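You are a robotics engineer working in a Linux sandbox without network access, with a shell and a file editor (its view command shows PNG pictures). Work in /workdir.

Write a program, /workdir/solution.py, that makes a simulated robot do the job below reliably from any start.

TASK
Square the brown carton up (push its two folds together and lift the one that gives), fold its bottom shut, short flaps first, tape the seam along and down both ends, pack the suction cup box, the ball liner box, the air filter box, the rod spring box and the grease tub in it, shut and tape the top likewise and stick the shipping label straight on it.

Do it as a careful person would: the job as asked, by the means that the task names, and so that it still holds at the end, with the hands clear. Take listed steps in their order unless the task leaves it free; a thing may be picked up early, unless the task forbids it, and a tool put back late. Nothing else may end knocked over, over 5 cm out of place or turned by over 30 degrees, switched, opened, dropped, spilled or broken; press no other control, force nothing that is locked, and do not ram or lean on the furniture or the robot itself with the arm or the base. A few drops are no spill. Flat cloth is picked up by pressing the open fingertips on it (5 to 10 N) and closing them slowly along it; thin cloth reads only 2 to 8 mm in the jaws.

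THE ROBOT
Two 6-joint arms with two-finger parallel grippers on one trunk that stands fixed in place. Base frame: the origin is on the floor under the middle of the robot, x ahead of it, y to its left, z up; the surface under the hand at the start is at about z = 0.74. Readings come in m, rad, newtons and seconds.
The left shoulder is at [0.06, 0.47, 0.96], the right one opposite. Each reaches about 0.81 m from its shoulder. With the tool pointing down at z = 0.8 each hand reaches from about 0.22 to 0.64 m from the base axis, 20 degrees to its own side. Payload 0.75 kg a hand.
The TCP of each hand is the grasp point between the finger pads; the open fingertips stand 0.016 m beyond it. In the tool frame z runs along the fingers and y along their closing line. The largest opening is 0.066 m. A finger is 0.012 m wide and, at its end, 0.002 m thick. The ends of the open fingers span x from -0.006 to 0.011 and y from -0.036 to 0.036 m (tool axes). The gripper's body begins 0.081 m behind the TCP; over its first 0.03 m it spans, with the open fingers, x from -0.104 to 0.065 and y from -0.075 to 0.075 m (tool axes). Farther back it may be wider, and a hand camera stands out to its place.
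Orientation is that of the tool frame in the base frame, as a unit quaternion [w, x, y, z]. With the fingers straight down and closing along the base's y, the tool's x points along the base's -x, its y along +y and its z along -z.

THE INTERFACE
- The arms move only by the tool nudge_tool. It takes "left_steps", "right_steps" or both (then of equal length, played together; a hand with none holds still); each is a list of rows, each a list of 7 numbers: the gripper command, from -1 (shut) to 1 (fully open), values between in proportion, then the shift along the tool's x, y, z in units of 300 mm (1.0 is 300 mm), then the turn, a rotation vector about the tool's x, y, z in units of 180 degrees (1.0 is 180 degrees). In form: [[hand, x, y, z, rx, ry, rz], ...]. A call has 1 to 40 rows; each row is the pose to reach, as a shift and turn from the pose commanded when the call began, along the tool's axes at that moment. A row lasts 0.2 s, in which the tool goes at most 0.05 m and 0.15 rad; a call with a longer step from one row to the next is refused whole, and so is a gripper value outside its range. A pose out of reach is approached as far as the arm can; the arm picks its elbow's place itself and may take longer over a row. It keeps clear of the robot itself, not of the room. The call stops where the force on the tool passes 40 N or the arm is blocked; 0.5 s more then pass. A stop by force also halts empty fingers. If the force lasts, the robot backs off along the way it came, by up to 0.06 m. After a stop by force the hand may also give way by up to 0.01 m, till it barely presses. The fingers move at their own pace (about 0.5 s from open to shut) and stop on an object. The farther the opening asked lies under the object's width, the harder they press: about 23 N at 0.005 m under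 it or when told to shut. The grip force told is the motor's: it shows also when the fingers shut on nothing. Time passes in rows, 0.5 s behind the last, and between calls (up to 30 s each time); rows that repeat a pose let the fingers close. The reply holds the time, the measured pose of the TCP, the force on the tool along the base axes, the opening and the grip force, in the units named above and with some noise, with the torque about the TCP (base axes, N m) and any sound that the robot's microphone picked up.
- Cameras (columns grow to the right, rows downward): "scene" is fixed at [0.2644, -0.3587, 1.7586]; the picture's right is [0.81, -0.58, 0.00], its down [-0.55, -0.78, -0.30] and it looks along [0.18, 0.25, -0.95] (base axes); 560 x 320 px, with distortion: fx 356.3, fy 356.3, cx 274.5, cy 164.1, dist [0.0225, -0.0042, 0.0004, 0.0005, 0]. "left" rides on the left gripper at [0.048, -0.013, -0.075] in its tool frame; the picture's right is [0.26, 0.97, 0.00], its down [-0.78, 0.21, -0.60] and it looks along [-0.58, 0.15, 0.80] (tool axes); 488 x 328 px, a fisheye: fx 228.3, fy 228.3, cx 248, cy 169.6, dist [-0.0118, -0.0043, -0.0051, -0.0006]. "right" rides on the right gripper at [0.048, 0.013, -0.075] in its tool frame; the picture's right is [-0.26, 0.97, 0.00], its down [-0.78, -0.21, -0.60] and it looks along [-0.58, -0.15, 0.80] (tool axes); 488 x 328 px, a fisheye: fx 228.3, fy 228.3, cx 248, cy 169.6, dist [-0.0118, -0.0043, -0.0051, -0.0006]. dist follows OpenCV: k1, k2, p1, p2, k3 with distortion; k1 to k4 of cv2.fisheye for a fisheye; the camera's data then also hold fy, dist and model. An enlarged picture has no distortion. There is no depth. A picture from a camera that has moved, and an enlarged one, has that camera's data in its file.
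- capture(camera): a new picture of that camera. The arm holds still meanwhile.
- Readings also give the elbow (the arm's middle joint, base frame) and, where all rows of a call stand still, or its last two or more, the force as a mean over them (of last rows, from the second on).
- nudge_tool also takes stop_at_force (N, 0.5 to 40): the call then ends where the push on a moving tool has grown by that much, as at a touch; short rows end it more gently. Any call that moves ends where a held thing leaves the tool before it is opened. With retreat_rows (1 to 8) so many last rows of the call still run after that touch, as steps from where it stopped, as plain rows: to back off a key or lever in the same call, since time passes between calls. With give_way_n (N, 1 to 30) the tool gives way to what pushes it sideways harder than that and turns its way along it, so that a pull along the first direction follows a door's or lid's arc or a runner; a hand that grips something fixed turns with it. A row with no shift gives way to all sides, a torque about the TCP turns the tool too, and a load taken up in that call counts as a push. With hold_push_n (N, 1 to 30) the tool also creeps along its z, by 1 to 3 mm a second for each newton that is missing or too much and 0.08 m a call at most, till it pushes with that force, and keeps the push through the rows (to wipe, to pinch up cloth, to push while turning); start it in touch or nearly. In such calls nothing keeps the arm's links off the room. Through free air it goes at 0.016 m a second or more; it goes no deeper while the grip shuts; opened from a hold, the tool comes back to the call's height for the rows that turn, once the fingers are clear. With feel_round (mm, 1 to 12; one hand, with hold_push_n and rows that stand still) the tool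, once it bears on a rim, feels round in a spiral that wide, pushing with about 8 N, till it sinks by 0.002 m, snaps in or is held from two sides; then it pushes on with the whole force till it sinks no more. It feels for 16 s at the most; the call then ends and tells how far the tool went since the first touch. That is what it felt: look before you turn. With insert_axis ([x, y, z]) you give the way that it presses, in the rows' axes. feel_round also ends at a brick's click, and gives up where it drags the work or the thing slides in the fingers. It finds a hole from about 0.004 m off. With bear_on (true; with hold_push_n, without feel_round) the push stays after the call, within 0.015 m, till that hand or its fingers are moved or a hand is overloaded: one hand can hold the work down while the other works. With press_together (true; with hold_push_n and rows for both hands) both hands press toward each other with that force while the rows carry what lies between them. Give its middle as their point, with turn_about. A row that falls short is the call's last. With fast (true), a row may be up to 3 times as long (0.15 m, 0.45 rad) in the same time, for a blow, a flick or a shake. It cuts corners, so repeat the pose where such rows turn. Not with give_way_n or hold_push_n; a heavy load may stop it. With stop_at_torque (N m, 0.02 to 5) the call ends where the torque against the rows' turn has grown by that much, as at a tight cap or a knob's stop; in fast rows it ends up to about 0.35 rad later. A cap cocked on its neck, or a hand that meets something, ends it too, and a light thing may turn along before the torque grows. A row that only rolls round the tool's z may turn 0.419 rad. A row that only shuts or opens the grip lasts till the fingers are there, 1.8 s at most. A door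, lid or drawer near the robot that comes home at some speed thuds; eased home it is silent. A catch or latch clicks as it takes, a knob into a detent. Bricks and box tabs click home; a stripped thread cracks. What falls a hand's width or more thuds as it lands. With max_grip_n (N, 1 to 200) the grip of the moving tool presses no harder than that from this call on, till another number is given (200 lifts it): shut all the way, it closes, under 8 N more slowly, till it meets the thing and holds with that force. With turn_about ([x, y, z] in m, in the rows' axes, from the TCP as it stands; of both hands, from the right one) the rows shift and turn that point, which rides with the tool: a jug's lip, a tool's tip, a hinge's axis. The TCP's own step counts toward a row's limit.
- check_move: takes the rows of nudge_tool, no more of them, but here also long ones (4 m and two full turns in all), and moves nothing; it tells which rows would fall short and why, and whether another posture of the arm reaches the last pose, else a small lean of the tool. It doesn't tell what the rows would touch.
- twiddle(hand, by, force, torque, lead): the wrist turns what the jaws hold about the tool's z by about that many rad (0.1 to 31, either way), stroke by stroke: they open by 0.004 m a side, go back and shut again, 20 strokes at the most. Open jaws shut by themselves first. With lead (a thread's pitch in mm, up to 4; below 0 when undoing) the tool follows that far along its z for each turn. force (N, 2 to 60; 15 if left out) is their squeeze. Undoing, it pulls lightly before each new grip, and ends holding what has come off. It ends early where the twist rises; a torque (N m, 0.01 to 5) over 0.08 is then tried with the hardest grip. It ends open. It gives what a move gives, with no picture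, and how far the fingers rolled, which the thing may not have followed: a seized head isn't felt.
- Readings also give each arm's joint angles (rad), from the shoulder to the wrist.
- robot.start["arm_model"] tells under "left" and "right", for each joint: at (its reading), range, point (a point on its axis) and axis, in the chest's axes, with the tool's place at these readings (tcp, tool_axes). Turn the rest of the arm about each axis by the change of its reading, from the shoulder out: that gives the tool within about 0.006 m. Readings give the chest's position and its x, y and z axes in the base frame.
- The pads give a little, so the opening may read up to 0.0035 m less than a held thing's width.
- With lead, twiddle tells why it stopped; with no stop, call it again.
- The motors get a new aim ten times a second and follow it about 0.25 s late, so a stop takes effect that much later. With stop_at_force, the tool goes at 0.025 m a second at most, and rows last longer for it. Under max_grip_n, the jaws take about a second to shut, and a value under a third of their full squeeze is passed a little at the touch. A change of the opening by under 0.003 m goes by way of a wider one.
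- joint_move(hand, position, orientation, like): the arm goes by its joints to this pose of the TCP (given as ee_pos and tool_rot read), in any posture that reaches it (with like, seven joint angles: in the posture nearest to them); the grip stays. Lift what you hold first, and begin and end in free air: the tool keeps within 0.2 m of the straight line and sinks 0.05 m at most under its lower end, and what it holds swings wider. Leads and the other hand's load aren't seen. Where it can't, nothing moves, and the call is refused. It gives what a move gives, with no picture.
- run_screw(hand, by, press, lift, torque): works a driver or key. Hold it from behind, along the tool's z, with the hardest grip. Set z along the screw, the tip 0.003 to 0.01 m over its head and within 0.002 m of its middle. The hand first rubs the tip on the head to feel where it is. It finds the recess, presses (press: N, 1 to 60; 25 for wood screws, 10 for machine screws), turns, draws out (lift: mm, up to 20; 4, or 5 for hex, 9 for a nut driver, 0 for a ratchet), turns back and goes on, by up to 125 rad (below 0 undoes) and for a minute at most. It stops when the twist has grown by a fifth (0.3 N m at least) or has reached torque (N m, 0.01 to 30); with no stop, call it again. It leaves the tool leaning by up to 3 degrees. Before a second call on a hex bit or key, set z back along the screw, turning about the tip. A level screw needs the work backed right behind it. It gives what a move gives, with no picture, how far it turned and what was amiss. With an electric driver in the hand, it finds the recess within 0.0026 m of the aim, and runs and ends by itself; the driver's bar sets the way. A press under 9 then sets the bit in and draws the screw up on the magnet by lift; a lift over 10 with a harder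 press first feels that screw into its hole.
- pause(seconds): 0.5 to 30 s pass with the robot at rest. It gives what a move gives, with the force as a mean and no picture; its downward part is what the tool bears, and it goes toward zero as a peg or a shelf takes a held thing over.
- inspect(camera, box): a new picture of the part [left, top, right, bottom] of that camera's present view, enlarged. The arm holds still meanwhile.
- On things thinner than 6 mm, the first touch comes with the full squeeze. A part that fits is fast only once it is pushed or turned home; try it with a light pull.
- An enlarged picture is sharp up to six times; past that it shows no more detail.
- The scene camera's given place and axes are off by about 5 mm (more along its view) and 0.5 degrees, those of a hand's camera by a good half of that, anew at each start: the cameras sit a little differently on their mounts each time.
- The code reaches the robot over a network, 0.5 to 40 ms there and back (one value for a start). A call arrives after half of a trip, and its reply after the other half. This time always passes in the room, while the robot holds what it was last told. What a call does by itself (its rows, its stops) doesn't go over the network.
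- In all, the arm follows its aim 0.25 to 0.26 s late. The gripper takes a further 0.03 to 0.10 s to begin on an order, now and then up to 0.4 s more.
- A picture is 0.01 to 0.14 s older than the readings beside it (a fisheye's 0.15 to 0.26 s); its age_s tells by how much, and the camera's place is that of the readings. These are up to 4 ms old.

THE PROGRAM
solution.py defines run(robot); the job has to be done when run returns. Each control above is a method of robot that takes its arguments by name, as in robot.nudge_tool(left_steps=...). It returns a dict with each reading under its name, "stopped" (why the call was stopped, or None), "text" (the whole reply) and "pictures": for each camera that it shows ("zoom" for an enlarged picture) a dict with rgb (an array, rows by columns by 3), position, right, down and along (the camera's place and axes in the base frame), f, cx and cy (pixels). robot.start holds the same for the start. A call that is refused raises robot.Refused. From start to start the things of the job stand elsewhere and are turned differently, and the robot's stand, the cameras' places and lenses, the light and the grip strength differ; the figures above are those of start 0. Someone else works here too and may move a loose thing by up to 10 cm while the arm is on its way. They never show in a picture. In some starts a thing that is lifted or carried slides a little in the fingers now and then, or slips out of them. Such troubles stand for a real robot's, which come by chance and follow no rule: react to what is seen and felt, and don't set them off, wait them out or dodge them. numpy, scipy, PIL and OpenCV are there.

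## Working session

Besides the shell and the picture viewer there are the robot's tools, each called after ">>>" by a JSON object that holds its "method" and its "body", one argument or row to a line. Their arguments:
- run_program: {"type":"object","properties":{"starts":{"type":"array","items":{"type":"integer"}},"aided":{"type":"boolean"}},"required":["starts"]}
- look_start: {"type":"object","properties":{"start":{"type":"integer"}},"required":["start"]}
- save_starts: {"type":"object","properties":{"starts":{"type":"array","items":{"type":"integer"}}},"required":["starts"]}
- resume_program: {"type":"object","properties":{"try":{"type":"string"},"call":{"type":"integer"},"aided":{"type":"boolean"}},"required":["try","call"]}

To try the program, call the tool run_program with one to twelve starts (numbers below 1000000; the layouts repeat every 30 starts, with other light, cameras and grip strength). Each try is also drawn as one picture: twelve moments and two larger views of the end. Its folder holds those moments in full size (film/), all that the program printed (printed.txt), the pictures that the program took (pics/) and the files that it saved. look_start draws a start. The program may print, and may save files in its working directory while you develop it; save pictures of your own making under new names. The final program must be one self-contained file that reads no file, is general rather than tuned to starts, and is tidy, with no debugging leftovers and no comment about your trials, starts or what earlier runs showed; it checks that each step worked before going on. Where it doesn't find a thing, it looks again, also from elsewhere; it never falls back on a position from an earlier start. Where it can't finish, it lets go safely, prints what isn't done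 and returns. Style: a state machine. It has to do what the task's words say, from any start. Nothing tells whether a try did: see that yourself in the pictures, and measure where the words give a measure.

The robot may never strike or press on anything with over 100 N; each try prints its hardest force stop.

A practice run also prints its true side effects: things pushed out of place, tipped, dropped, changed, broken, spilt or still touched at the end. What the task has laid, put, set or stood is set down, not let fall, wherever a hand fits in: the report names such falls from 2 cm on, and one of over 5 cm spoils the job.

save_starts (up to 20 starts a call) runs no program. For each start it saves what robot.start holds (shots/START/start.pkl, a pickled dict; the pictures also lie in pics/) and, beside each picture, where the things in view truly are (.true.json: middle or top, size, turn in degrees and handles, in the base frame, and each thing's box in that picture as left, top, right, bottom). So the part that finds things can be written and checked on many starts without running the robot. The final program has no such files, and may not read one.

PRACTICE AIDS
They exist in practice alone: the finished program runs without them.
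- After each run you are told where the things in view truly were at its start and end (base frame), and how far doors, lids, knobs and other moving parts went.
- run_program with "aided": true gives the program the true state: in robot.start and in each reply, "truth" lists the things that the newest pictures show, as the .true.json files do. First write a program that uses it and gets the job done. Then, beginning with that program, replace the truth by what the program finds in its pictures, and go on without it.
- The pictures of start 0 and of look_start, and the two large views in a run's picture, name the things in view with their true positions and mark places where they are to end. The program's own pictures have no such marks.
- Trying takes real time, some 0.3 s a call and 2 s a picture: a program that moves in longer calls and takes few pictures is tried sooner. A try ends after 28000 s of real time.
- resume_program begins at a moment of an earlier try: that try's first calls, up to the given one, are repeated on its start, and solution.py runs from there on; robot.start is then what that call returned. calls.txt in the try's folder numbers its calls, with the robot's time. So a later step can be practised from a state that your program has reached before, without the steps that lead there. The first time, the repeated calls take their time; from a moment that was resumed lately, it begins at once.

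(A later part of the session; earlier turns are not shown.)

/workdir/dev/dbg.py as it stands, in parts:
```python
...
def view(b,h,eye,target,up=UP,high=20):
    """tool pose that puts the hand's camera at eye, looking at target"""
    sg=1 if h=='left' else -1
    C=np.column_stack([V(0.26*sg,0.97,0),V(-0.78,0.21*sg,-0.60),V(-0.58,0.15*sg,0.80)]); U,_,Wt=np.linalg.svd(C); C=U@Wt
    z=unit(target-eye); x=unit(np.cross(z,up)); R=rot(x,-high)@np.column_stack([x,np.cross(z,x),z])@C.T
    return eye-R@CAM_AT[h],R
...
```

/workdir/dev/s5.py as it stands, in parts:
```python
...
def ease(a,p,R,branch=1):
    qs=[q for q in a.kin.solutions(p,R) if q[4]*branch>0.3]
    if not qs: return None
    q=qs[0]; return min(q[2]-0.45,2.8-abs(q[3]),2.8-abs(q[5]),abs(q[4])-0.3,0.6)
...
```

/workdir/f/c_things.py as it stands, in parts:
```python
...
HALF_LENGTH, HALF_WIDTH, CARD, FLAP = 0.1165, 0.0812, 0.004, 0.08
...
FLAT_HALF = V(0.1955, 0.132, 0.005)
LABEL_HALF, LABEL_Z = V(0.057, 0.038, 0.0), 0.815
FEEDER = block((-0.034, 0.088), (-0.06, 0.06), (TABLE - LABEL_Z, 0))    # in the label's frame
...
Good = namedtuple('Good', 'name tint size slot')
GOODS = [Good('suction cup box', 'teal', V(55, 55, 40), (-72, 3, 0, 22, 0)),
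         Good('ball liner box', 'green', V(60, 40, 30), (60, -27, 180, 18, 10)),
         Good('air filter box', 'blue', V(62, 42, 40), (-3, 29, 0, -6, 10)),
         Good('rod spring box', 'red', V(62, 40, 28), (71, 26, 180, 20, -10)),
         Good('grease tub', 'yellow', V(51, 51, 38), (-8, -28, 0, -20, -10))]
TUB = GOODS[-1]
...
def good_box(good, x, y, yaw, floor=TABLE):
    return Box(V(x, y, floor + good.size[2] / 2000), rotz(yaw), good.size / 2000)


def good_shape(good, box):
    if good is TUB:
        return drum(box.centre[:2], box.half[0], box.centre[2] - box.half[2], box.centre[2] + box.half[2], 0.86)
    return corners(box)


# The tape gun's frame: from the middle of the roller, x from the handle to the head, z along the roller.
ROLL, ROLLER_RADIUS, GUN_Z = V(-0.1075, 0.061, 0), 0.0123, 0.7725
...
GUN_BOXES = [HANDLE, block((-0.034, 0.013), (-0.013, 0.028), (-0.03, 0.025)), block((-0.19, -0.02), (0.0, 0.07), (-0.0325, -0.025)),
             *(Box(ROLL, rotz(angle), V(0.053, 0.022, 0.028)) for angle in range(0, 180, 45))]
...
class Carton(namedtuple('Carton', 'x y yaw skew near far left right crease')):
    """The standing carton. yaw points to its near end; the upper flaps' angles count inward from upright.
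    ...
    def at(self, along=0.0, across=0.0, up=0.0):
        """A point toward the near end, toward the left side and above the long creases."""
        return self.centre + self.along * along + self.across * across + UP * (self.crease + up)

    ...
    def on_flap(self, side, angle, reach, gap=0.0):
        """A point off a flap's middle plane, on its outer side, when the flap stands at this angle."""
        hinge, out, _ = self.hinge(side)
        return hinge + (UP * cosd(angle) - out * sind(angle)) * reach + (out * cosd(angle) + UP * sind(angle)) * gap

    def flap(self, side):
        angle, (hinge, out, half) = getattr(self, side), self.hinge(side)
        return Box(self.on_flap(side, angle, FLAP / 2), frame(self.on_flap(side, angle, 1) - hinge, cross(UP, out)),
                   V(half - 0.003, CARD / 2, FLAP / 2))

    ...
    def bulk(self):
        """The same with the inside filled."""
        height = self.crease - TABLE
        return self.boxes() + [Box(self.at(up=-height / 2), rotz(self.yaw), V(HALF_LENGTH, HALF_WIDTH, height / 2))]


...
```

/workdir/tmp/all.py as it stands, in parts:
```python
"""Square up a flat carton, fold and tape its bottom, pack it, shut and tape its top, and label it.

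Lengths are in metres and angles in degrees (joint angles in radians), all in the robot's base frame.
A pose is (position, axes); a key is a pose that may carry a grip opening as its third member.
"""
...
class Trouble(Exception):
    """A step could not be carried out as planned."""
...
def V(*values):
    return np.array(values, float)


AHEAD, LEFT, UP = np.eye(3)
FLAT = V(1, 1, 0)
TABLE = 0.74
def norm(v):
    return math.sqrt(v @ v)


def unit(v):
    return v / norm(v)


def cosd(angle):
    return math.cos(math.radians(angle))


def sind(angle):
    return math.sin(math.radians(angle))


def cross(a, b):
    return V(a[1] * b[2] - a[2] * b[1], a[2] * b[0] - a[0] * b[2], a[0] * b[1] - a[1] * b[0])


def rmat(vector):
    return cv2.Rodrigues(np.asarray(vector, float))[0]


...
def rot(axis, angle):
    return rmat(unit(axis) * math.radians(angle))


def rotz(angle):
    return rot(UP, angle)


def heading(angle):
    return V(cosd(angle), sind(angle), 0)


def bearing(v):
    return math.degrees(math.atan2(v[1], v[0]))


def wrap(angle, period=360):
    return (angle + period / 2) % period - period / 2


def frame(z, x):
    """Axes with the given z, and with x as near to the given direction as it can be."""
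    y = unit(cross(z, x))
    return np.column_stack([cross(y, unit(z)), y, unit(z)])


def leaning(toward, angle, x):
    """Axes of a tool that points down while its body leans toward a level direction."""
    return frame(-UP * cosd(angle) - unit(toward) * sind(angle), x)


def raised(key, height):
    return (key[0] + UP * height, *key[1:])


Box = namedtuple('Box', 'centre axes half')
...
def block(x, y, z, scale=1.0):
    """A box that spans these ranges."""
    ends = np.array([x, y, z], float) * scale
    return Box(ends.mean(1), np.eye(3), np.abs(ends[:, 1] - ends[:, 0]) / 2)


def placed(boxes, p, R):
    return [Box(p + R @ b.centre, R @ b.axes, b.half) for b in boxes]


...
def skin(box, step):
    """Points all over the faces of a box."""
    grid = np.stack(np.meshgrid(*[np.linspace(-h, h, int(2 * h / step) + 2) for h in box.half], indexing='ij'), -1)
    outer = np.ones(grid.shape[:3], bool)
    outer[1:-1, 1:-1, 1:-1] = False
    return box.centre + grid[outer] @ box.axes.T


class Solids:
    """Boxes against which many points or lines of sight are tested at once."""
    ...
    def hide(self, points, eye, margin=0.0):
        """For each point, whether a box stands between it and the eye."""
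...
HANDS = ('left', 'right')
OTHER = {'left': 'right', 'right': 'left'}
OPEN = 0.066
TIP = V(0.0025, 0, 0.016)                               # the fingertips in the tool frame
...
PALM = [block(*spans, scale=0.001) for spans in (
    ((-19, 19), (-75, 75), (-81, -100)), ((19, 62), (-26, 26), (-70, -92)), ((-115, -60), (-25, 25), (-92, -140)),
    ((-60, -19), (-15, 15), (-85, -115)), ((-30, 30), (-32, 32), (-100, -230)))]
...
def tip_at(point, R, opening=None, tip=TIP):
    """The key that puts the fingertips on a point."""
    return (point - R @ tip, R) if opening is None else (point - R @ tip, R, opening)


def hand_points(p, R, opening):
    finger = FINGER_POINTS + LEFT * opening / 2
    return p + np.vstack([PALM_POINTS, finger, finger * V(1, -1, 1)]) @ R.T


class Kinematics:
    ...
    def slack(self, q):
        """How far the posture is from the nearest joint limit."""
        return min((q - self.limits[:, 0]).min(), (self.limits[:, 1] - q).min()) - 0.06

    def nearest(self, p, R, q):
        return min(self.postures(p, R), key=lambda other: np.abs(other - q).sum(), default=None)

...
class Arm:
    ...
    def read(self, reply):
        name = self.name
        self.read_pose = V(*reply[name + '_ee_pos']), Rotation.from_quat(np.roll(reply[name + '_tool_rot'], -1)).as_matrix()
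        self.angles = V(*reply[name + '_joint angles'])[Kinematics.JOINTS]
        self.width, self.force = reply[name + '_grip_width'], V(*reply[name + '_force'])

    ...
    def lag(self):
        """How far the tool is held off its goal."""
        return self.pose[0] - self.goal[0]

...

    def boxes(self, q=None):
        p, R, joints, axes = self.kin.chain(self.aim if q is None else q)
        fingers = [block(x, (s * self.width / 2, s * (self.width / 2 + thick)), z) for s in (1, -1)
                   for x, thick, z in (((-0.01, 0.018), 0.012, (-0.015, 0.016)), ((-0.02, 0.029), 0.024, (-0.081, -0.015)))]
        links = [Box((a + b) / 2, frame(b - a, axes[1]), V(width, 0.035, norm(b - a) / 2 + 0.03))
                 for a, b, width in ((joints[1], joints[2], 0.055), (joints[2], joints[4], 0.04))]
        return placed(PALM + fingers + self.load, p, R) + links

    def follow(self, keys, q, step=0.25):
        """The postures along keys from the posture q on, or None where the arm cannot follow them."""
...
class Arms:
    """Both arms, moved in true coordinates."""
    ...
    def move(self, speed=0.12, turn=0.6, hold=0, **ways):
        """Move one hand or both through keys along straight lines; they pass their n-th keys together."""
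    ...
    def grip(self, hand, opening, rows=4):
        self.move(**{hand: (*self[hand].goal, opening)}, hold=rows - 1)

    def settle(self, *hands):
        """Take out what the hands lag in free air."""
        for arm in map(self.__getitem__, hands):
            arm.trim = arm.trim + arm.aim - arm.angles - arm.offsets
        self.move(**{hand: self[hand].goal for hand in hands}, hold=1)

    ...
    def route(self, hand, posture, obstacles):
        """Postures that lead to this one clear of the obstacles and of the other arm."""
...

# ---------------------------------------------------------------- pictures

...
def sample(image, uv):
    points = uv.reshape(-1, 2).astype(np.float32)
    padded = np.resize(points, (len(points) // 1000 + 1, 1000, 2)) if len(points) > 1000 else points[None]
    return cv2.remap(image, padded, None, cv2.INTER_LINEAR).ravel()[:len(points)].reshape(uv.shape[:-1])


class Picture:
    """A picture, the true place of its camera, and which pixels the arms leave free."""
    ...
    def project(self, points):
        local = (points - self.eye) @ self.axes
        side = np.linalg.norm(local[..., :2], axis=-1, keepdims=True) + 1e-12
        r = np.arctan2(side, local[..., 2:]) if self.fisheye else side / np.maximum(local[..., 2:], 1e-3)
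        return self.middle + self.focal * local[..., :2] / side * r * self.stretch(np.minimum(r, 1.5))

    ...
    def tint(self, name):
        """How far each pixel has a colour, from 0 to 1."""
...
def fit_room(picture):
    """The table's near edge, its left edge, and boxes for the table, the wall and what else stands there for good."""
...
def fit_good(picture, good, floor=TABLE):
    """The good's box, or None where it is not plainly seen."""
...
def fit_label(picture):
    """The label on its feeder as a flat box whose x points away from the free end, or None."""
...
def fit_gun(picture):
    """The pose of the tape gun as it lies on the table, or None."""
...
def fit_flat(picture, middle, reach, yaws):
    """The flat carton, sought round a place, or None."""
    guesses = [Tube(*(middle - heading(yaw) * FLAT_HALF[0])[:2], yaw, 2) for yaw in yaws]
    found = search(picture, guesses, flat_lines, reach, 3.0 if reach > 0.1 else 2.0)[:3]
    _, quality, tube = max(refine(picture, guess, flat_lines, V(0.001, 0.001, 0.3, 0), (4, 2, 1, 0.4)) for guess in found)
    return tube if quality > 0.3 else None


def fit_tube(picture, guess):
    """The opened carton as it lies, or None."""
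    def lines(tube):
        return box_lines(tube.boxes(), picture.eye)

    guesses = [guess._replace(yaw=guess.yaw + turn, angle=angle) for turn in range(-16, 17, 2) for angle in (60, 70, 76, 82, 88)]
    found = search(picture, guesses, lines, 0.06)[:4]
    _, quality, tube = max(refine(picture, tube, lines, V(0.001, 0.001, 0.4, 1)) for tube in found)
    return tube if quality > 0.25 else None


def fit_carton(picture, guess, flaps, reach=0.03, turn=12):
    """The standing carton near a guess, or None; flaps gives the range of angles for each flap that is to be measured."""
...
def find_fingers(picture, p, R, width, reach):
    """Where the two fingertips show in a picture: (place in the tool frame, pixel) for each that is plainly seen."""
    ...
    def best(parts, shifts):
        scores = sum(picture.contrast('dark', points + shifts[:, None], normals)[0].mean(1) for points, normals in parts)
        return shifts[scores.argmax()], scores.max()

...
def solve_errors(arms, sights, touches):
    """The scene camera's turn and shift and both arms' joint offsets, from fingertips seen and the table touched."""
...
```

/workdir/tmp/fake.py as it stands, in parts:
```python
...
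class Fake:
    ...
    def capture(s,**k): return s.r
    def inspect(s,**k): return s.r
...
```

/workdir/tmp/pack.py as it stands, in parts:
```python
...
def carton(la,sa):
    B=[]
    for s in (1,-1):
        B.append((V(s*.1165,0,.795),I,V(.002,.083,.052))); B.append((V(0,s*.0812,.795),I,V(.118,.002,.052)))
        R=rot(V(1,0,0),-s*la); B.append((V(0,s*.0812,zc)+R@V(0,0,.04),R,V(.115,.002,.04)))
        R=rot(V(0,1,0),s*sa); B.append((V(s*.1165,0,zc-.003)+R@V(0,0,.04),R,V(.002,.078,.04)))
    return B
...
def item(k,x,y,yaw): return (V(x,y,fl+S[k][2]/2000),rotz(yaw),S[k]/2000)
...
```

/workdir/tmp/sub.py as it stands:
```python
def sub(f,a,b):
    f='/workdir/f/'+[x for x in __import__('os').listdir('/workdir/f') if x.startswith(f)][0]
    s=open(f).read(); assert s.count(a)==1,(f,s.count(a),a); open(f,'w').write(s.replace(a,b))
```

View /workdir/tmp/a.png

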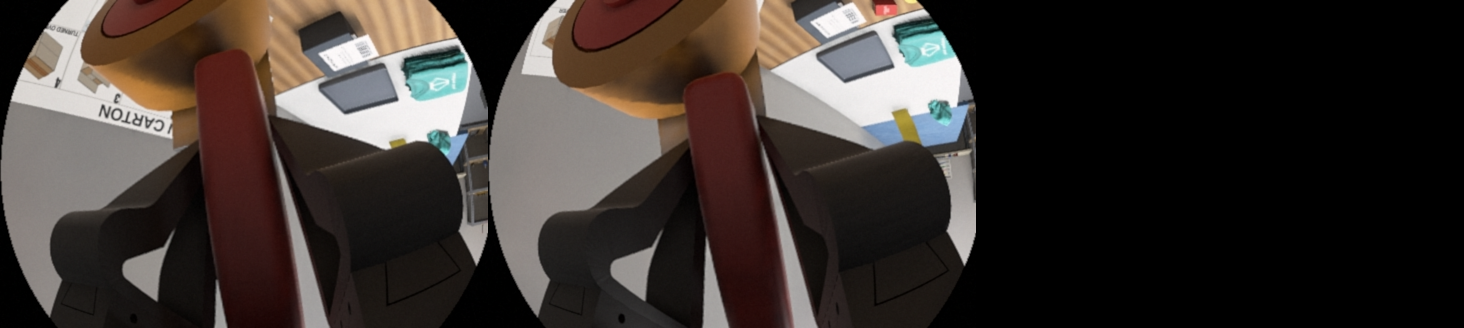

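```bash
cd /workdir; cat > f/e_moves.py <<'EOF'


# ---------------------------------------------------------------- the hands' work, as lists of strokes

Stroke = namedtuple('Stroke', 'speed ways hold')
POINT = V(0, 0, TIP[2])
OUTSIDE = HALF_LENGTH + CARD / 2
TUBE_SLIDE, TUBE_REST = 0.128, 82       # how far squaring slides the carton, and the angle that it springs back to
SHORT_REST, SPREAD_REST = 68, -63       # where flaps come to rest after being bent right in or right out


def stroke(speed, hold=0, **ways):
    return Stroke(speed, {hand: [way] if isinstance(way, tuple) else way for hand, way in ways.items()}, hold)


def together(speed, pairs, hold=0):
    return stroke(speed, hold, left=[pair[0] for pair in pairs], right=[pair[1] for pair in pairs])


def keys_of(strokes, hand):
    return [key for part in strokes for key in part.ways.get(hand, [])]


def mix(start, end, share):
    """A carton or tube part of the way from one place to another."""
    return end._replace(x=start.x + share * (end.x - start.x), y=start.y + share * (end.y - start.y),
                        yaw=start.yaw + share * wrap(end.yaw - start.yaw))


def dragging(flat, goal):
    """Both hands press on the flat carton and slide it."""
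    def both(share, up):
        tube = mix(flat, goal, share)
        return [tip_at(tube.fold + tube.along * along + UP * (0.009 + up), leaning(toward, lean, toward), 0)
                for along, toward, lean in ((0.03, heading(125), 35), (0.3, heading(-140), 12))]

    return [together(0.1, [both(0, 0.08), both(0, 0.015)]), together(0.03, [both(0, -0.006)], 1),
            together(0.06, [both(share, -0.006) for share in np.linspace(0.25, 1, 4)], 2),
            together(0.015, [both(1, 0.005)]), together(0.1, [both(1, 0.08)])]


def fold_key(flat, hand, along, up, lean, tip=TIP):
    toward = flat.along * (1 if hand == 'right' else -1)
    return tip_at(flat.fold + flat.along * along + UP * up, leaning(toward, lean, toward), OPEN, tip)


def beside_folds(flat, up):
    return [fold_key(flat, 'left', -0.012, up, 24), fold_key(flat, 'right', 0.405, up, 10)]


def pushing_folds(flat, floors=(0, 0)):
    """The left hand stops one fold while the right one pushes the other in and up."""
    left, right = floors
    return [stroke(0.03, 1, left=fold_key(flat, 'left', -0.012, left + 0.005, 24), right=fold_key(flat, 'right', 0.405, right + 0.002, 10)),
            stroke(0.02, left=fold_key(flat, 'left', 0.012, left + 0.005, 24)),
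            stroke(0.02, 2, right=[fold_key(flat, 'right', along, right + up, 10)
                                   for along, up in ((0.39, 0.002), (0.375, 0.018), (0.34, 0.022))]),
            stroke(0.03, 1, right=fold_key(flat, 'right', 0.34, right + 0.07, 10))]


def raising_walls(flat):
    """The right hand takes the rising fold up and well past square, so that it springs back square."""
    def slide(angle):
        return 0.012 + 0.1 * (cosd(25) - cosd(min(angle, 105)))

    def behind(angle):
        up = np.interp(angle, (20, 60), (0.008, 0.025))
        return fold_key(flat, 'left', slide(angle) + (up - 0.007) * cosd(angle) / sind(angle), up,
                        np.interp(angle, (25, 70, 105), (24, 33, 58)))

    def corner(angle, overlap, press):
        return fold_key(flat, 'right', slide(angle) - overlap + 0.23 + 0.16 * cosd(angle), 0.004 + 0.16 * sind(angle) - press,
                        np.interp(angle, (30, 60, 100), (10, 0, -32)), V(-0.005, 0, 0))

    p, R, _ = behind(105)
    return [together(0.04, [(behind(angle), corner(angle, np.interp(angle, (40, 60, 100), (0.03, 0.018, 0.012)),
                                                   np.interp(angle, (80, 105), (0, 0.006)))) for angle in (*range(40, 101, 10), 105)], 1),
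            stroke(0.06, left=[(p - flat.along * back + UP * up, R) for back, up in ((0.03, 0.015), (0.07, 0.04), (0.14, 0.08))],
                   right=[corner(angle, 0.008, 0.007) for angle in (112, 118, 122)]),
            stroke(0.03, 2, right=[corner(angle, 0.004, 0.007) for angle in (130, 138)]),
            stroke(0.04, right=[corner(angle, 0, -0.002) for angle in range(130, 79, -10)]),
            stroke(0.08, right=corner(80, -0.02, -0.052))]


def standing(tube, goal):
    """Both hands squeeze the tube by its ends and tip it up, so that its bottom flaps point upward."""
    def both(share, z, tilt, gap):
        along = heading(tube.yaw + share * wrap(goal.yaw + 180 - tube.yaw))
        centre = (tube.middle + share * (goal.centre - tube.middle)) * FLAT + UP * z
        keys = []
        for inward, turn, cone, opening in ((along, tilt, 30, OPEN),
                                            (-along, 0.3 * tilt, np.interp(bearing(along), (-75, -40), (30, 60)), 0)):
            side = rot(-along, turn) @ UP
            R = frame(inward * cosd(cone) - side * sind(cone), -side)
            keys.append(tip_at(centre - inward * (OUTSIDE + gap), R, opening, POINT))
        return keys

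    low, high = tube.middle[2], TABLE + FLAT_HALF[1]
    carry = [both(share, np.interp(share, (0.15, 0.45, 0.8, 1), (low + 0.04, 0.91, 0.91, high + 0.015)),
                  -45 + 90 * (share - 0.15) / 0.85, -0.01) for share in np.linspace(0.15, 1, 7)]
    return [together(0.1, [both(0, low + 0.08, -45, 0.035), both(0, low, -45, 0.025)]), together(0.03, [both(0, low, -45, -0.01)], 1),
            together(0.08, carry), together(0.03, [both(1, high, 45, -0.01)], 1), together(0.04, [both(1, high, 45, 0.025)]),
            together(0.1, [both(1, high + 0.08, 30, 0.04)])]


def folding_short(carton):
    """Both short flaps are pushed in at once, as far as they go."""
    def both(angle, gap=0.0, up=0.0):
        keys = []
        for side, leans, aside in (('near', (35, 30, 28), 0.12), ('far', (22, 15, 12), 0.22)):
            out = carton.hinge(side)[1]
            z = -(UP + out * math.tan(math.radians(np.interp(angle, (0, 90, 135), leans))) - carton.across * aside)
            reach = np.interp(angle, (0, 90, 140), (0.06, 0.055, 0.06))
            point = carton.on_flap(side, angle, reach, 0.004 + gap) + carton.across * 0.015 + UP * up
            keys.append(tip_at(point, frame(z, -carton.across), 0))
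        return keys

    start = min(carton.near, carton.far)
    return [together(0.1, [both(start, 0.02, 0.05), both(start, 0.02)]),
            together(0.05, [both(angle) for angle in np.linspace(start, 145, 11)], 2),
            together(0.05, [both(angle) for angle in (110, 85, 60)]), together(0.1, [both(45, 0.02, 0.05)])]


def pulling(carton, goal):
    """The right hand pinches the right long flap and slides the carton by it."""
    def pinch(share, reach, opening):
        place = mix(carton, goal, share)
        return tip_at(place.on_flap('right', carton.right, reach), leaning(place.across, carton.right, place.along), opening)

    return [stroke(0.08, right=[pinch(0, 0.12, 0.05), pinch(0, 0.046, 0.05)]), stroke(0.1, 4, right=pinch(0, 0.046, 0)),
            stroke(0.07, 2, right=[pinch(share, 0.048, 0) for share in np.linspace(0, 1, 7)]),
            stroke(0.1, 2, right=pinch(1, 0.048, 0.04)), stroke(0.1, right=pinch(1, 0.125, 0.04))]


def flap_pinch(carton, side, angle, opening, back=0.0, press=0.0):
    """The left hand at the near end of a long flap."""
    hinge, out, _ = carton.hinge(side)
    turn = rot(cross(out, UP), angle)
    return tip_at(hinge - UP * press + turn @ (carton.along * (0.095 + back) + UP * (0.05 + 0.3 * back)),
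                  turn @ leaning(carton.along, 66, carton.along), opening)


def flap_press(carton, across, up, opening):
    """The right hand's fingertips on the long flaps."""
    return tip_at(carton.at(-0.03, across, CARD / 2 + up), leaning(carton.along, 0, carton.along), opening)


def folding_left(carton):
    """The right hand holds the short flaps down while the left one folds the left flap over them; the right one takes it over."""
    def fold(angles):
        return [flap_pinch(carton, 'left', angle, 0, press=0.004) for angle in angles]

    t, start = carton.along, carton.left
    R = rot(t, -20) @ leaning(-t, 28, -carton.across)
    wedge = tip_at(carton.at(0.055, 0.008, -0.012), R, OPEN, TIP + LEFT * math.copysign(0.034, R[:, 1] @ t))
    out = [(wedge[0] + unit(UP * 0.88 - t * 0.47) * away, R) for away in (0.035, 0.12)]
    return [stroke(0.08, left=[raised(flap_pinch(carton, 'left', start, 0.04, 0.07), 0.02), flap_pinch(carton, 'left', start, 0.04, 0.05)],
                   right=[raised(wedge, 0.14), raised(wedge, 0.05)]),
            stroke(0.04, 1, left=flap_pinch(carton, 'left', start, 0.04), right=wedge),
            stroke(0.1, 4, left=flap_pinch(carton, 'left', start, 0)),
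            stroke(0.04, 1, left=fold(np.linspace(start, 52, 7))),
            stroke(0.04, left=fold([55]), right=out[0]), stroke(0.12, right=out[1]),
            stroke(0.1, 1, left=fold([60, 70, 78]), right=flap_press(carton, 0.028, 0.09, 0)),
            stroke(0.12, right=flap_press(carton, 0.028, 0.025, 0)), stroke(0.03, 1, right=flap_press(carton, 0.028, 0.003, 0)),
            stroke(0.1, 2, left=flap_pinch(carton, 'left', 78, 0.012)), stroke(0.05, left=flap_pinch(carton, 'left', 78, 0.012, 0.05)),
            stroke(0.03, 1, right=flap_press(carton, 0.028, -0.012, 0))]


def folding_right(carton):
    """The left hand folds the right flap, and the right hand opens to hold both."""
    start = carton.right
    return [stroke(0.12, left=[flap_pinch(carton, 'left', 40, 0.04, 0.06), flap_pinch(carton, 'right', start, 0.04, 0.06)]),
            stroke(0.05, 1, left=flap_pinch(carton, 'right', start, 0.04)), stroke(0.1, 4, left=flap_pinch(carton, 'right', start, 0)),
            stroke(0.04, 1, left=[flap_pinch(carton, 'right', angle, 0, press=0.004) for angle in np.linspace(start, 76, 9)]),
            stroke(0.05, right=[flap_press(carton, 0.028, 0.012, 0), flap_press(carton, 0.042, 0.05, 0)]),
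            stroke(0.1, 2, right=flap_press(carton, 0.042, 0.05, OPEN)),
            stroke(0.04, 1, right=[flap_press(carton, across, up, OPEN)
                                   for across, up in ((0.02, 0.048), (0.016, 0.03), (0.004, 0.015), (0, 0.003))]),
            stroke(0.1, 2, left=flap_pinch(carton, 'right', 78, 0.012)), stroke(0.05, left=flap_pinch(carton, 'right', 78, 0.012, 0.05)),
            stroke(0.03, 1, right=flap_press(carton, 0, -0.018, OPEN)),
            stroke(0.12, left=raised(flap_pinch(carton, 'right', 60, 0.012, 0.09), 0.05))]


def straddling(carton):
    """The left hand presses both long flaps down at the near end."""
    key = tip_at(carton.at(0.07, 0, CARD / 2), leaning(carton.along, 35, carton.along), OPEN)
    return [stroke(0.1, 1, left=[(key[0] + carton.along * 0.04 + UP * 0.07, *key[1:]), raised(key, 0.018)]),
            stroke(0.03, 1, left=raised(key, -0.022))]


def steadying(carton):
    """The left hand presses on the left flap, out of the gun's way."""
    toward = carton.across * cosd(40) + carton.along * sind(40)
    key = tip_at(carton.at(0, 0.05, CARD / 2), leaning(toward, 55, toward), 0)
    return [stroke(0.1, left=[raised(key, 0.08), raised(key, 0.02)]), stroke(0.03, 1, left=raised(key, -0.025))]


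class Seat(namedtuple('Seat', 'droop along across')):
    """How the gun sits in the right hand: it swings about the pads till its handle bears on the hand."""

    def tool(self, p, R):
        """The tool's pose for a pose of the gun."""
        return p + R @ V(self.along, 0.035, self.across), R @ frame(V(sind(self.droop), 0, -cosd(self.droop)), AHEAD)

    def gun(self, p, R):
        offset, turn = self.tool(np.zeros(3), np.eye(3))
        return p - R @ turn.T @ offset, R @ turn.T


PICKED, DROOPED = Seat(10, -0.1875, -0.0035), Seat(45, -0.195, -0.003)


def gun_arc(gun, angle, turn):
    """The hand on the handle, when the gun is tipped up on its head by an angle."""
    p, R = PICKED.tool(*gun)
    head = (gun[0] + gun[1] @ V(0.0105, 0.034, 0)) * FLAT + UP * (TABLE + 0.003)
    return head + rot(gun[1][:, 1], angle) @ (p - head), rotz(turn) @ R


def gun_upright(point, travel, lean):
    """The pose of the gun with its roller on a point and its handle leaning the way that it travels."""
    u, v = -travel * sind(lean) - UP * cosd(lean), -travel * cosd(lean) + UP * sind(lean)
    return point, np.column_stack([u, v, cross(u, v)])


def taping(carton, seat):
    """The roller's way: up the far end and onto the top; along the rest of the top; down the near end and off."""
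    def roller(speed, *places):
        return stroke(speed, 1, right=[seat.tool(*gun_upright(carton.at(along, 0, CARD / 2 + up), carton.along, lean))
                                       for along, up, lean in places])

    wall, top = OUTSIDE + ROLLER_RADIUS, ROLLER_RADIUS - 0.008
    steep = 82 if carton.crease == Carton.ON_FLAPS else 72
    return ([roller(0.1, (-0.17, 0.06, 10), (-0.17, 0.02, 18), (-0.16, -0.058, 12)), roller(0.04, (0.035 - wall, -0.058, 12)),
             roller(0.012, (0.035 - wall, -0.04, 18), (0.035 - wall, -0.004, 18), (0.02 - wall, 0.002, 16),
                    (0.004 - OUTSIDE, top, 13), (0.02 - OUTSIDE, top, 12)),
             roller(0.02, (-0.04, top, 12))],
            [roller(0.025, (0.04, top, 28), (OUTSIDE - 0.005, top, 46))],
            [roller(0.04, (OUTSIDE + 0.01, top, 50), (OUTSIDE + 0.04, 0.004, 66), (OUTSIDE + 0.038, -0.003, steep)),
             roller(0.03, (wall - 0.02, -0.003, steep)), roller(0.012, (wall - 0.02, -0.055, steep)),
             roller(0.05, (wall + 0.008, -0.055, steep), (OUTSIDE + 0.035, 0, 70), (OUTSIDE + 0.04, 0.06, 55)),
             roller(0.1, (0, 0.12, 25))])


def turning_over(carton, goal):
    """Both hands squeeze the carton by its ends; the right one turns it half round about the left fingertips."""
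    def both(place, z, turn, gap, cone):
        t = place.along
        side, cone = rot(t, -turn) @ UP, cone * cosd(turn)
        behind = heading(np.interp(place.yaw, (118, 140), (148, 158)))
        return [tip_at(place.centre + t * (OUTSIDE + gap) + UP * z, leaning(behind, 60, -UP), 0),
                tip_at(place.centre - t * (OUTSIDE + gap) + UP * z, frame(t * cosd(cone) - side * sind(cone), side), OPEN)]

    low, high, top = 0.809, 0.855, 0.925
    middle = mix(carton, goal, 0.5)._replace(yaw=118)
    return [together(0.1, [both(carton, high + 0.09, 0, 0.02, 75), both(carton, high, 0, 0.02, 60)]),
            together(0.03, [both(carton, high, 0, -0.012, 60)], 1),
            together(0.06, [both(carton, high + 0.02, 0, -0.012, 60), both(middle._replace(yaw=125), top - 0.03, 0, -0.012, 50),
                            both(middle, top, 10, -0.012, 40)]),
            together(0.08, [both(middle, top, turn, -0.012, 38) for turn in range(20, 181, 10)]),
            together(0.06, [both(mix(middle, goal, 0.5), top - 0.03, 180, -0.012, 38), both(goal, low + 0.03, 180, -0.012, 38)]),
            together(0.03, [both(goal, low - 0.002, 180, -0.012, 38)], 1), together(0.04, [both(goal, low, 180, 0.02, 38)]),
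            together(0.12, [both(goal, low + 0.13, 180, 0.03, 38)])]


def spreading(carton):
    """Both long flaps are bent right out, to let the hand into the carton."""
    def both(angle, reach=0.055, gap=0.0):
        t, m, lean = carton.along, carton.across, np.interp(-angle, (0, 90), (25, 20))
        return [tip_at(carton.on_flap(side, angle, reach, -0.005 - gap) + t * 0.06, R, 0)
                for side, R in (('left', leaning(m + 1.2 * t, lean + 15, t)), ('right', leaning(-m, lean, -m)))]

    start = min(carton.left, carton.right, 0)
    return [together(0.08, [both(start, 0.125, 0.01), both(start, 0.1, 0.022), both(start, gap=0.022)]),
            together(0.045, [both(angle) for angle in np.linspace(start, -135, 10)], 2),
            together(0.05, [both(angle) for angle in (-110, -85, -60, -40)]),
            together(0.1, [[raised(key, 0.08) for key in both(-40)]])]


def gathering(carton):
    """Both long flaps are pushed back past upright."""
    def both(angle, reach=None):
        t, m = carton.along, carton.across
        reach = reach or np.interp(angle, (-80, -50, 0), (0.08, 0.065, 0.055))
        return [tip_at(carton.on_flap('left', angle, reach, 0.004) + t * 0.085,
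                       leaning(0.35 * m + t, np.interp(angle, (-50, 30), (66, 55)), t), 0),
                tip_at(carton.on_flap('right', angle, reach, 0.004) + t * 0.065,
                       leaning(-m, np.interp(angle, (-60, 0), (28, 22)), -m), OPEN)]

    return [together(0.08, [[raised(key, 0.1) for key in both(-85, 0.105)], both(-85, 0.105)]),
            together(0.045, [both(angle) for angle in range(-80, 26, 15)], 2), together(0.05, [both(0), both(-30)]),
            together(0.1, [[raised(key, 0.08) for key in both(-45, 0.07)]])]


Grasp = namedtuple('Grasp', 'turn lean roll')


def good_key(box, grasp):
    """The hand round the upper part of a good, closing across its width."""
    R = box.axes @ rotz(grasp.turn) @ rot(AHEAD, grasp.roll) @ rot(LEFT, grasp.lean) @ np.diag([-1., 1., -1.])
    return box.centre + UP * (box.half[2] - 0.002 - 0.008 * (1 - cosd(grasp.lean))), R


def label_key(point, ahead, opening):
    """The left hand with its fingers one over the other, pointing a little below level."""
    return tip_at(point, frame(ahead * cosd(26) - UP * sind(26), cross(ahead, UP)), opening)


def peeling(label):
    """The left hand pinches the label's free end and draws it off the feeder."""
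    def key(along, up, opening):
        return label_key(label.centre + label.axes[:, 0] * (along - LABEL_HALF[0]) + UP * up, label.axes[:, 0], opening)

    return [stroke(0.12, left=[key(-0.06, 0.09, 0.03), key(-0.04, 0.005, 0.03)]), stroke(0.04, 1, left=key(0.012, 0, 0.03)),
            stroke(0.1, 4, left=key(0.012, 0, 0)), stroke(0.035, left=[key(-0.04, 0.01, 0), key(-0.11, 0.03, 0)]),
            stroke(0.08, left=key(-0.11, 0.15, 0))]


def labelling(carton):
    """The left hand lays the label on the left flap, and the right one dabs it down."""
    def hold(along, up, opening=0):
        return label_key(carton.at(along - 0.009, LABEL_HALF[1], up), -carton.along, opening)

    def dab(along):
        key = tip_at(carton.at(along, LABEL_HALF[1]), leaning(-carton.along, 12, carton.along), 0.04)
        return [stroke(0.08, right=[raised(key, 0.05), raised(key, 0.012)]), stroke(0.03, 2, right=raised(key, -0.009)),
                stroke(0.06, right=raised(key, 0.05))]

    return ([stroke(0.08, left=[hold(0.024, 0.12), hold(0.024, 0.075)]),
             stroke(0.03, 1, left=[hold(0.026, 0.058), hold(0.037, 0.035), hold(0.043, 0.013)])],
            [*dab(-0.042), *dab(-0.008)[:2], stroke(0.1, 2, left=hold(0.043, 0.015, 0.008)), stroke(0.03, left=hold(0.08, 0.026, 0.008)),
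             stroke(0.1, left=hold(0.14, 0.14, 0.008)), dab(-0.008)[2], *dab(0.025), *dab(0.046), *dab(-0.042)])
EOF
cat > f/f_bench.py <<'EOF'


# ---------------------------------------------------------------- the bench: what is where, and how to look and to get about

PARKS = {'left': [(0.33, 0.36, 1.05), (0.25, 0.62, 1.02)],
         'right': [(0.33, -0.46, 1.08), (0.2, -0.47, 1.08), (0.17, -0.3, 1.05), (0.06, -0.27, 1.05)]}
WORK_AREA = block((0.27, 0.68), (-0.56, 0.26), (TABLE, TABLE + 0.02))


def outline_of(boxes):
    return np.vstack([skin(box, 0.06) for box in boxes])


class Bench:
    def __init__(self, robot):
        self.arms = Arms(robot)
        self.camera = np.eye(3), np.zeros(3)
        self.view = Picture(robot.start['pictures']['scene'], *self.camera)
        self.near, self.left, self.room = fit_room(self.shown(robot.start['pictures']['scene']))
        self.goods, self.gun, self.label, self.tube, self.carton = {}, None, None, None, None
        self.extra = [block((0.25, 0.75), (-0.66, 0.3), (TABLE, 0.82))]

    # ---- getting about

    def obstacles(self, but=None):
        boxes = self.room + self.extra + [box for good, box in self.goods.items() if good != but]
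        if self.gun and but != 'gun':
            boxes += placed(GUN_BOXES, *self.gun)
        if self.label:
            boxes += placed([FEEDER], *self.label[:2])
        if self.tube:
            boxes += self.tube.boxes()
        return boxes + (self.carton.bulk() if self.carton else [])

    def posture(self, hand, keys, bend=0):
        """The best posture from which the hand can follow the keys, with the wrist bent a given way if told, and its ease."""
        arm, found = self.arms[hand], []
        for q in arm.kin.postures(*keys[0][:2]):
            if q[4] * bend >= 0 and (way := arm.follow(keys, q)):
                found.append((min(map(arm.kin.ease, way)) + 0.1 * (q[4] * arm.aim[4] > 0), tuple(q)))
        return (V(*max(found)[1]), max(found)[0]) if found else (None, -1)

    def go(self, hand, posture):
        arm = self.arms[hand]
        for q in self.arms.route(hand, posture, self.obstacles()):
            gently = arm.load and min(q[4], arm.aim[4]) > 0.2
            (self.arms.glide if gently else self.arms.swing)(hand, q)

    def approach(self, strokes, **bends):
        """Bring the named hands to where their strokes begin."""
        postures = {hand: self.posture(hand, keys_of(strokes, hand), bend)[0] for hand, bend in bends.items()}
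        for hand, posture in postures.items():
            if posture is None:
                raise Trouble(f'the work is out of the {hand} hand\'s reach')
        for hand, posture in postures.items():
            other = OTHER[hand]
            if other in bends and Solids(self.arms[other].boxes()).gap(self.arms[hand].points(posture)) < 0.02:
                self.go(other, self.parks(other)[0])
            self.go(hand, posture)

    def play(self, strokes):
        for speed, ways, hold in strokes:
            self.arms.move(speed, 0.5, hold, **ways)

    def perform(self, strokes, **bends):
        self.approach(strokes, **bends)
        self.play(strokes)

    def parks(self, hand):
        kin = self.arms[hand].kin
        outward = [unit((V(*place) - kin.shoulder) * FLAT) for place in PARKS[hand]]
        return [max(kin.postures(V(*place), leaning(-out, 10, -out)), key=lambda q: q[4]) for place, out in zip(PARKS[hand], outward)]

    def touch(self, hand, key):
        """Lower the hand through a key till the table stops it; the height of its lowest point there."""
        arm = self.arms[hand]
        self.arms.move(**{hand: raised(key, 0.018)}, hold=1)
        free = arm.lag[2]
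        for depth in np.arange(0.002, 0.03, 0.006):
            self.arms.move(0.03, hold=1, **{hand: raised(key, -depth)})
            if arm.lag[2] - free > 0.006:
                return hand_points(*arm.pose, arm.width)[:, 2].min() + 0.0005
        raise Trouble('the table is not where it was thought to be')

    # ---- looking

    def shown(self, data):
        return Picture(data, *self.camera, [box for hand in HANDS for box in self.arms[hand].boxes(bare=True)])

    def enlarged(self, points, margin):
        """What the scene camera shows round these points."""
        uv, shape = self.view.project(points), V(1.75, 1)
        half = (np.ptp(uv, axis=0) / 2 + margin * self.view.focal / norm(points.mean(0) - self.view.eye)) / shape
        half = min(max(half.max(), 27), (self.view.size / shape).min() / 2) * shape
        middle = np.clip((uv.min(0) + uv.max(0)) / 2, half, self.view.size - half)
        box = np.r_[middle - half, middle + half].round().astype(int).tolist()
        return self.arms.robot.inspect(camera='scene', box=box)['pictures']['zoom']

    def hidden(self, hand, points, posture=None):
        return Solids(self.arms[hand].boxes(posture)).hide(points, self.view.eye, 0.01).mean()

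    def look(self, points, margin=0.02, free=HANDS, allowed=0.03):
        """A picture of these points, with the free hands out of the way."""
        for hand in free:
            if (now := self.hidden(hand, points)) > allowed:
                share, n = min((max(self.hidden(hand, points, q), allowed), n) for n, q in enumerate(self.parks(hand)))
                if share < now:
                    self.go(hand, self.parks(hand)[n])
        return self.shown(self.enlarged(points, margin))

    def seek(self, name, fit, boxes, free=HANDS, allowed=0.03):
        """Find a thing where it was last, else with a wider and freer view, else anywhere on the table."""
        points = outline_of(boxes)
        for attempt in range(0 if boxes != [WORK_AREA] else 2, 3):
            if attempt == 2:
                points = outline_of([WORK_AREA])
            if (found := fit(self.look(points, (0.035, 0.12, 0.04)[attempt], free, 0 if attempt else allowed), attempt)) is not None:
                return found
        raise Trouble(f'the {name} is not to be seen')

    def find_good(self, good, free=HANDS):
        self.goods[good] = self.seek(good.name, lambda picture, _: fit_good(picture, good), [self.goods.get(good, WORK_AREA)], free)

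    def find_gun(self, free=HANDS):
        boxes = placed(GUN_BOXES, *self.gun) if self.gun else [WORK_AREA]
        self.gun = self.seek('tape gun', lambda picture, _: fit_gun(picture), boxes, free)

    def find_label(self):
        self.label = self.seek('label', lambda picture, _: fit_label(picture), [self.label or WORK_AREA])

    def find_flat(self):
        def fit(picture, attempt):
            if self.tube and not attempt:
                return fit_flat(picture, self.tube.middle, 0.03, self.tube.yaw + np.arange(-8, 9, 2))
            return fit_flat(picture, V(0.43, self.left - 0.45, 0), 0.16, range(-135, -44, 2))

        self.tube = self.seek('flat carton', fit, self.tube.boxes() if self.tube else [WORK_AREA])

    def find_tube(self):
        self.tube = self.seek('opened carton', lambda picture, _: fit_tube(picture, self.tube), self.tube.boxes(), allowed=0.1)

    def find_carton(self, free=HANDS, **flaps):
        def fit(picture, attempt):
            return fit_carton(picture, self.carton, flaps, (0.035, 0.09, 0.12)[attempt], (14, 24, 36)[attempt])

        self.carton = self.seek('carton', fit, self.carton.boxes(), free, 0.1)

    def has_moved(self, hand, boxes, tint, shape):
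        """Whether the camera on a hand that hovers over a thing shows it off its place."""
        data = self.arms.robot.capture(camera=hand)['pictures'][hand]
        (p0, R0), (p1, R1) = self.arms[hand].read_pose, self.arms[hand].pose
        picture = Picture(data, R1 @ R0.T, p1 + R1 @ R0.T @ (data['position'] - p0) - data['position'])
        uv = picture.project(shape)
        inside = np.vstack([uv.mean(0) + share * (uv - uv.mean(0)) for share in (0.3, 0.5, 0.7)])
        seen = sample(picture.free * (1 - picture.tint('dark')), inside) > 0.5
        return seen.mean() > 0.3 and sample(picture.tint(tint), inside)[seen].mean() < 0.8

    # ---- learning the errors of the camera and of the joints

    def showing_postures(self, hand, count=8):
        """Varied postures in which the scene camera sees both fingertips, in a short order."""
        arm, solids, chance = self.arms[hand], Solids(self.obstacles()), np.random.default_rng(1)
        found, sideways = [], (-0.12, 0.16) if hand == 'left' else (-0.42, 0)
        for _ in range(600):
            point = V(chance.uniform(0.34, 0.56), chance.uniform(*sideways), 0.835 + 0.13 * (len(found) % 2) * chance.random())
            toward = heading(bearing(arm.kin.shoulder - point) + chance.uniform(-80, 80))
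            p, R = tip_at(point, leaning(toward, chance.uniform(25, 65), toward) @ rotz(chance.choice([0, 180]) + chance.uniform(-60, 60)))
            q = min(arm.kin.postures(p, R), key=lambda q: abs(q[3]), default=None)
            tips = point + np.array([V(0, s * 0.034, -z) for s in (1, -1) for z in (0, 0.02)]) @ R.T
            if q is None or arm.kin.ease(q) < 0.1 or solids.gap(arm.points(q)) < 0.03:
                continue
            uv = self.view.project(point)
            if (uv > 30).all() and (uv < self.view.size - 30).all() and \
                    not Solids(placed(PALM, p, R) + arm.boxes(q)[-2:]).hide(tips, self.view.eye, 0.012).any():
                found.append(q)
            if len(found) == count:
                break
        order = [arm.aim]
        while found:
            found.sort(key=lambda q: -np.abs(q - order[-1]).sum())
            order.append(found.pop())
        return order[1:]

    def touching_keys(self, hand):
        """Two free spots on the table, far apart, that the hand reaches."""
        kin, found = self.arms[hand].kin, []
        solids = Solids([box for box in self.obstacles() if box is not self.room[1]])
        for x, y in itertools.product(np.arange(self.near + 0.05, 0.68, 0.02), self.left - np.arange(0.03, 0.75, 0.02)):
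            toward = (kin.shoulder - V(x, y, 0)) * FLAT
            if 0.3 < norm(toward) < 0.68 and (room := solids.gap(V(x, y, TABLE + 0.005)[None])) > 0.03:
                key = tip_at(V(x, y, TABLE), leaning(toward, np.interp(norm(toward), (0.5, 0.68), (5, 40)), toward), 0)
                found.append((min(room, 0.06), key))
        found = [key for _, key in sorted(found, key=lambda item: -item[0])[:150]
                 if solids.gap(hand_points(*key)) > 0.022 and self.posture(hand, [raised(key, 0.1), raised(key, -0.02)], 1)[1] > 0.05]
        return found[:1] + sorted(found[1:], key=lambda key: -norm(key[0] - found[0][0]))[:1]

    def learn(self, shots, touches, reach):
        """Fit the errors to the fingertips in these pictures and to the touches; how well that fits."""
        sights = []
        for hand, angles, width, picture in shots:
            picture.place(*self.camera)
            pose = self.arms[hand].kin.pose(angles + self.arms[hand].offsets)
            sights.append((hand, angles, picture, find_fingers(picture, *pose, width, reach)))
        errors, misfit = solve_errors(self.arms, sights, touches)
        self.camera = rmat(errors[:3]), errors[3:6]
        self.view.place(*self.camera)
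        for hand, offsets in zip(HANDS, errors[6:].reshape(2, 6)):
            arm = self.arms[hand]
            arm.aim, arm.offsets = arm.aim + offsets - arm.offsets, offsets
        return misfit

    # ---- handling the goods

    def grasps(self, hand, good, box, solids, options):
        """The options by which the hand can take a good from above, the best first, with their merits."""
        arm, found = self.arms[hand], []
        for grasp in options:
            key = good_key(box, grasp)
            low, high = (max(arm.kin.postures(*raised(key, up)), key=lambda q: q[4], default=None) for up in (0, 0.07))
            if low is None or high is None or min(low[4], high[4]) < 0 or np.abs(low - high).max() > 0.9:
                continue
            if (ease := min(arm.kin.ease(low), arm.kin.ease(high))) > 0:
                gap = min(solids.gap(arm.points(q, opening_for(good))) for q in (low, (low + high) / 2, high))
                if gap > 0.003:
                    found.append((50 * min(gap, 0.012) + ease - abs(grasp.lean) / 100 - abs(grasp.roll) / 30, grasp))
        return sorted(found, reverse=True)

    def take(self, hand, good, grasp):
        arm, box = self.arms[hand], self.goods[good]
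        key = (*good_key(box, grasp), opening_for(good))
        self.approach([stroke(0, **{hand: [raised(key, 0.07), key]})], **{hand: 1})
        self.arms.move(**{hand: raised(key, 0.04)}, hold=1)
        if self.has_moved(hand, [box], good.tint, good_shape(good, box)):
            raise Trouble(f'the {good.name} has been moved')
        self.arms.settle(hand)
        self.arms.move(0.05, hold=1, **{hand: key})
        if arm.lag[2] > 0.006:
            raise Trouble(f'a finger came down on the {good.name}')
        self.arms.grip(hand, 0)
        self.check_held(hand, good)
        p, R = arm.goal
        arm.load = [Box((box.centre - p) @ R, R.T @ box.axes, box.half)]
        del self.goods[good]
        self.arms.move(0.1, **{hand: raised(key[:2], 0.07)})
        self.check_held(hand, good)

    def check_held(self, hand, good):
        if abs(self.arms[hand].width + 0.002 - good.size[1] / 1000) > 0.006:
            self.arms[hand].load = []
            raise Trouble(f'the {good.name} is not in the {hand} hand')

    def put(self, hand, good, key, height, opening):
        """Carry a good to a height over a key, set it down there and leave it."""
        self.approach([stroke(0, **{hand: [raised(key, height), key]})], **{hand: 1})
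        self.check_held(hand, good)
        self.arms.move(**{hand: raised(key, min(height, 0.09))}, hold=1)
        self.arms.settle(hand)
        self.play([stroke(0.08, **{hand: raised(key, 0.02)}), stroke(0.03, 1, **{hand: key})])
        self.check_held(hand, good)
        self.arms.grip(hand, opening, 3)
        self.arms[hand].load = []
        self.arms.move(0.1, **{hand: raised(key, height)})

    def free_spots(self, good, solids):
        """Places on the table with room for a good, the roomiest first."""
        spots = [(min(solids.gap(V(x, y, TABLE + 0.02)[None]), 0.07), x, y)
                 for x in np.arange(self.near + 0.055, 0.68, 0.025) for y in self.left - np.arange(0.045, 0.72, 0.025)]
        return [(room, x, y) for room, x, y in sorted(spots, reverse=True) if room > good.size[0] / 2000 + 0.018]

    def shift(self, good, hands, taken, merit):
        """Set a good down elsewhere on the table, clear of the boxes that are taken, where the merit of its box is best."""
        box, things = self.goods[good], self.obstacles(but=good)
        solids = Solids(things)
        spots = self.free_spots(good, Solids([thing for thing in things if thing is not self.room[1]] + taken))
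        ways = sorted(((value, hand, grasp) for hand in hands
                       for value, grasp in self.grasps(hand, good, box, solids, any_grasp(good))), reverse=True)
        tried, found = set(), []
        for _, hand, grasp in ways:
            if (hand, grasp.lean) in tried or found or len(tried) > 8:
                continue
            tried.add((hand, grasp.lean))
            for room, x, y in spots:
                reach = [norm((self.arms[name].kin.shoulder - V(x, y, 0)) * FLAT) for name in (hand, 'right')]
                if reach[0] > 0.6 + 0.19 * sind(abs(grasp.lean)) or len(found) > 12 or (hands == ['left'] and reach[1] > 0.67):
                    continue
                for yaw in range(0, 360, 30):
                    goal = good_box(good, x, y, yaw)
                    if (way := self.grasps(hand, good, goal, solids, [grasp])) and (value := merit(goal)) is not None:
                        found.append((min(value, way[0][0]) + 10 * room, x, y, yaw, hand, grasp))
        if not found:
            raise Trouble(f'there is no way to move the {good.name}')
        _, x, y, yaw, hand, grasp = max(found)
        self.take(hand, good, grasp)
        self.put(hand, good, raised(good_key(good_box(good, x, y, yaw), grasp), -0.001), 0.07, opening_for(good))
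        self.goods[good] = good_box(good, x, y, yaw)


def opening_for(good):
    return min(OPEN, good.size[1] / 1000 + 0.02)


def turns_of(good):
    return range(0, 360, 30 if good is TUB else 90 if good.size[0] == good.size[1] else 180)


def any_grasp(good):
    return [Grasp(turn, lean, roll) for turn in turns_of(good) for lean in (0, 15, -15, 30, -30, -42, -52)
            for roll in ((0,) if good is TUB else (0, 12, -12, 22, -22))]
EOF
python3 - <<'EOF'
import sys; sys.path.insert(0,'/workdir/tmp')
from sub import sub
sub('b_','''    def nearest(self''','''    def ease(self, q):
        """How far the posture is from a limit, a straight elbow or a straight wrist, up to plenty."""
        return min(self.slack(q), q[2] - 0.42, abs(q[4]) - 0.15, 0.5)

    def nearest(self''')
sub('b_','''    def boxes(self, q=None):
''','''    def boxes(self, q=None, bare=False):
''')
sub('b_','placed(PALM + fingers + self.load, p, R)','placed(PALM + fingers + ([] if bare else self.load), p, R)')
sub('c_',"V(55, 55, 40), (-72","(55, 55, 40), (-72")
sub('c_',"V(60, 40, 30)","(60, 40, 30)");sub('c_',"V(62, 42, 40)","(62, 42, 40)");sub('c_',"V(62, 40, 28)","(62, 40, 28)");sub('c_',"V(51, 51, 38)","(51, 51, 38)")
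sub('c_',"good.size / 2000)","V(*good.size) / 2000)")
s=open('/workdir/f/c_things.py').read().replace('good is TUB','good == TUB'); open('/workdir/f/c_things.py','w').write(s)
for f in ('d_vision','f_bench'):
    s=open(f'/workdir/f/{f}.py').read().replace('good is TUB','good == TUB'); open(f'/workdir/f/{f}.py','w').write(s)
sub('f_',"def has_moved(self, hand, boxes, tint, shape)","def has_moved(self, hand, tint, shape)")
sub('f_',"self.has_moved(hand, [box], good.tint","self.has_moved(hand, good.tint")
sub('f_',"range(0 if boxes != [WORK_AREA] else 2, 3)","range(2 if boxes[0] is WORK_AREA else 0, 3)")
EOF
```

```text
(no output)
```

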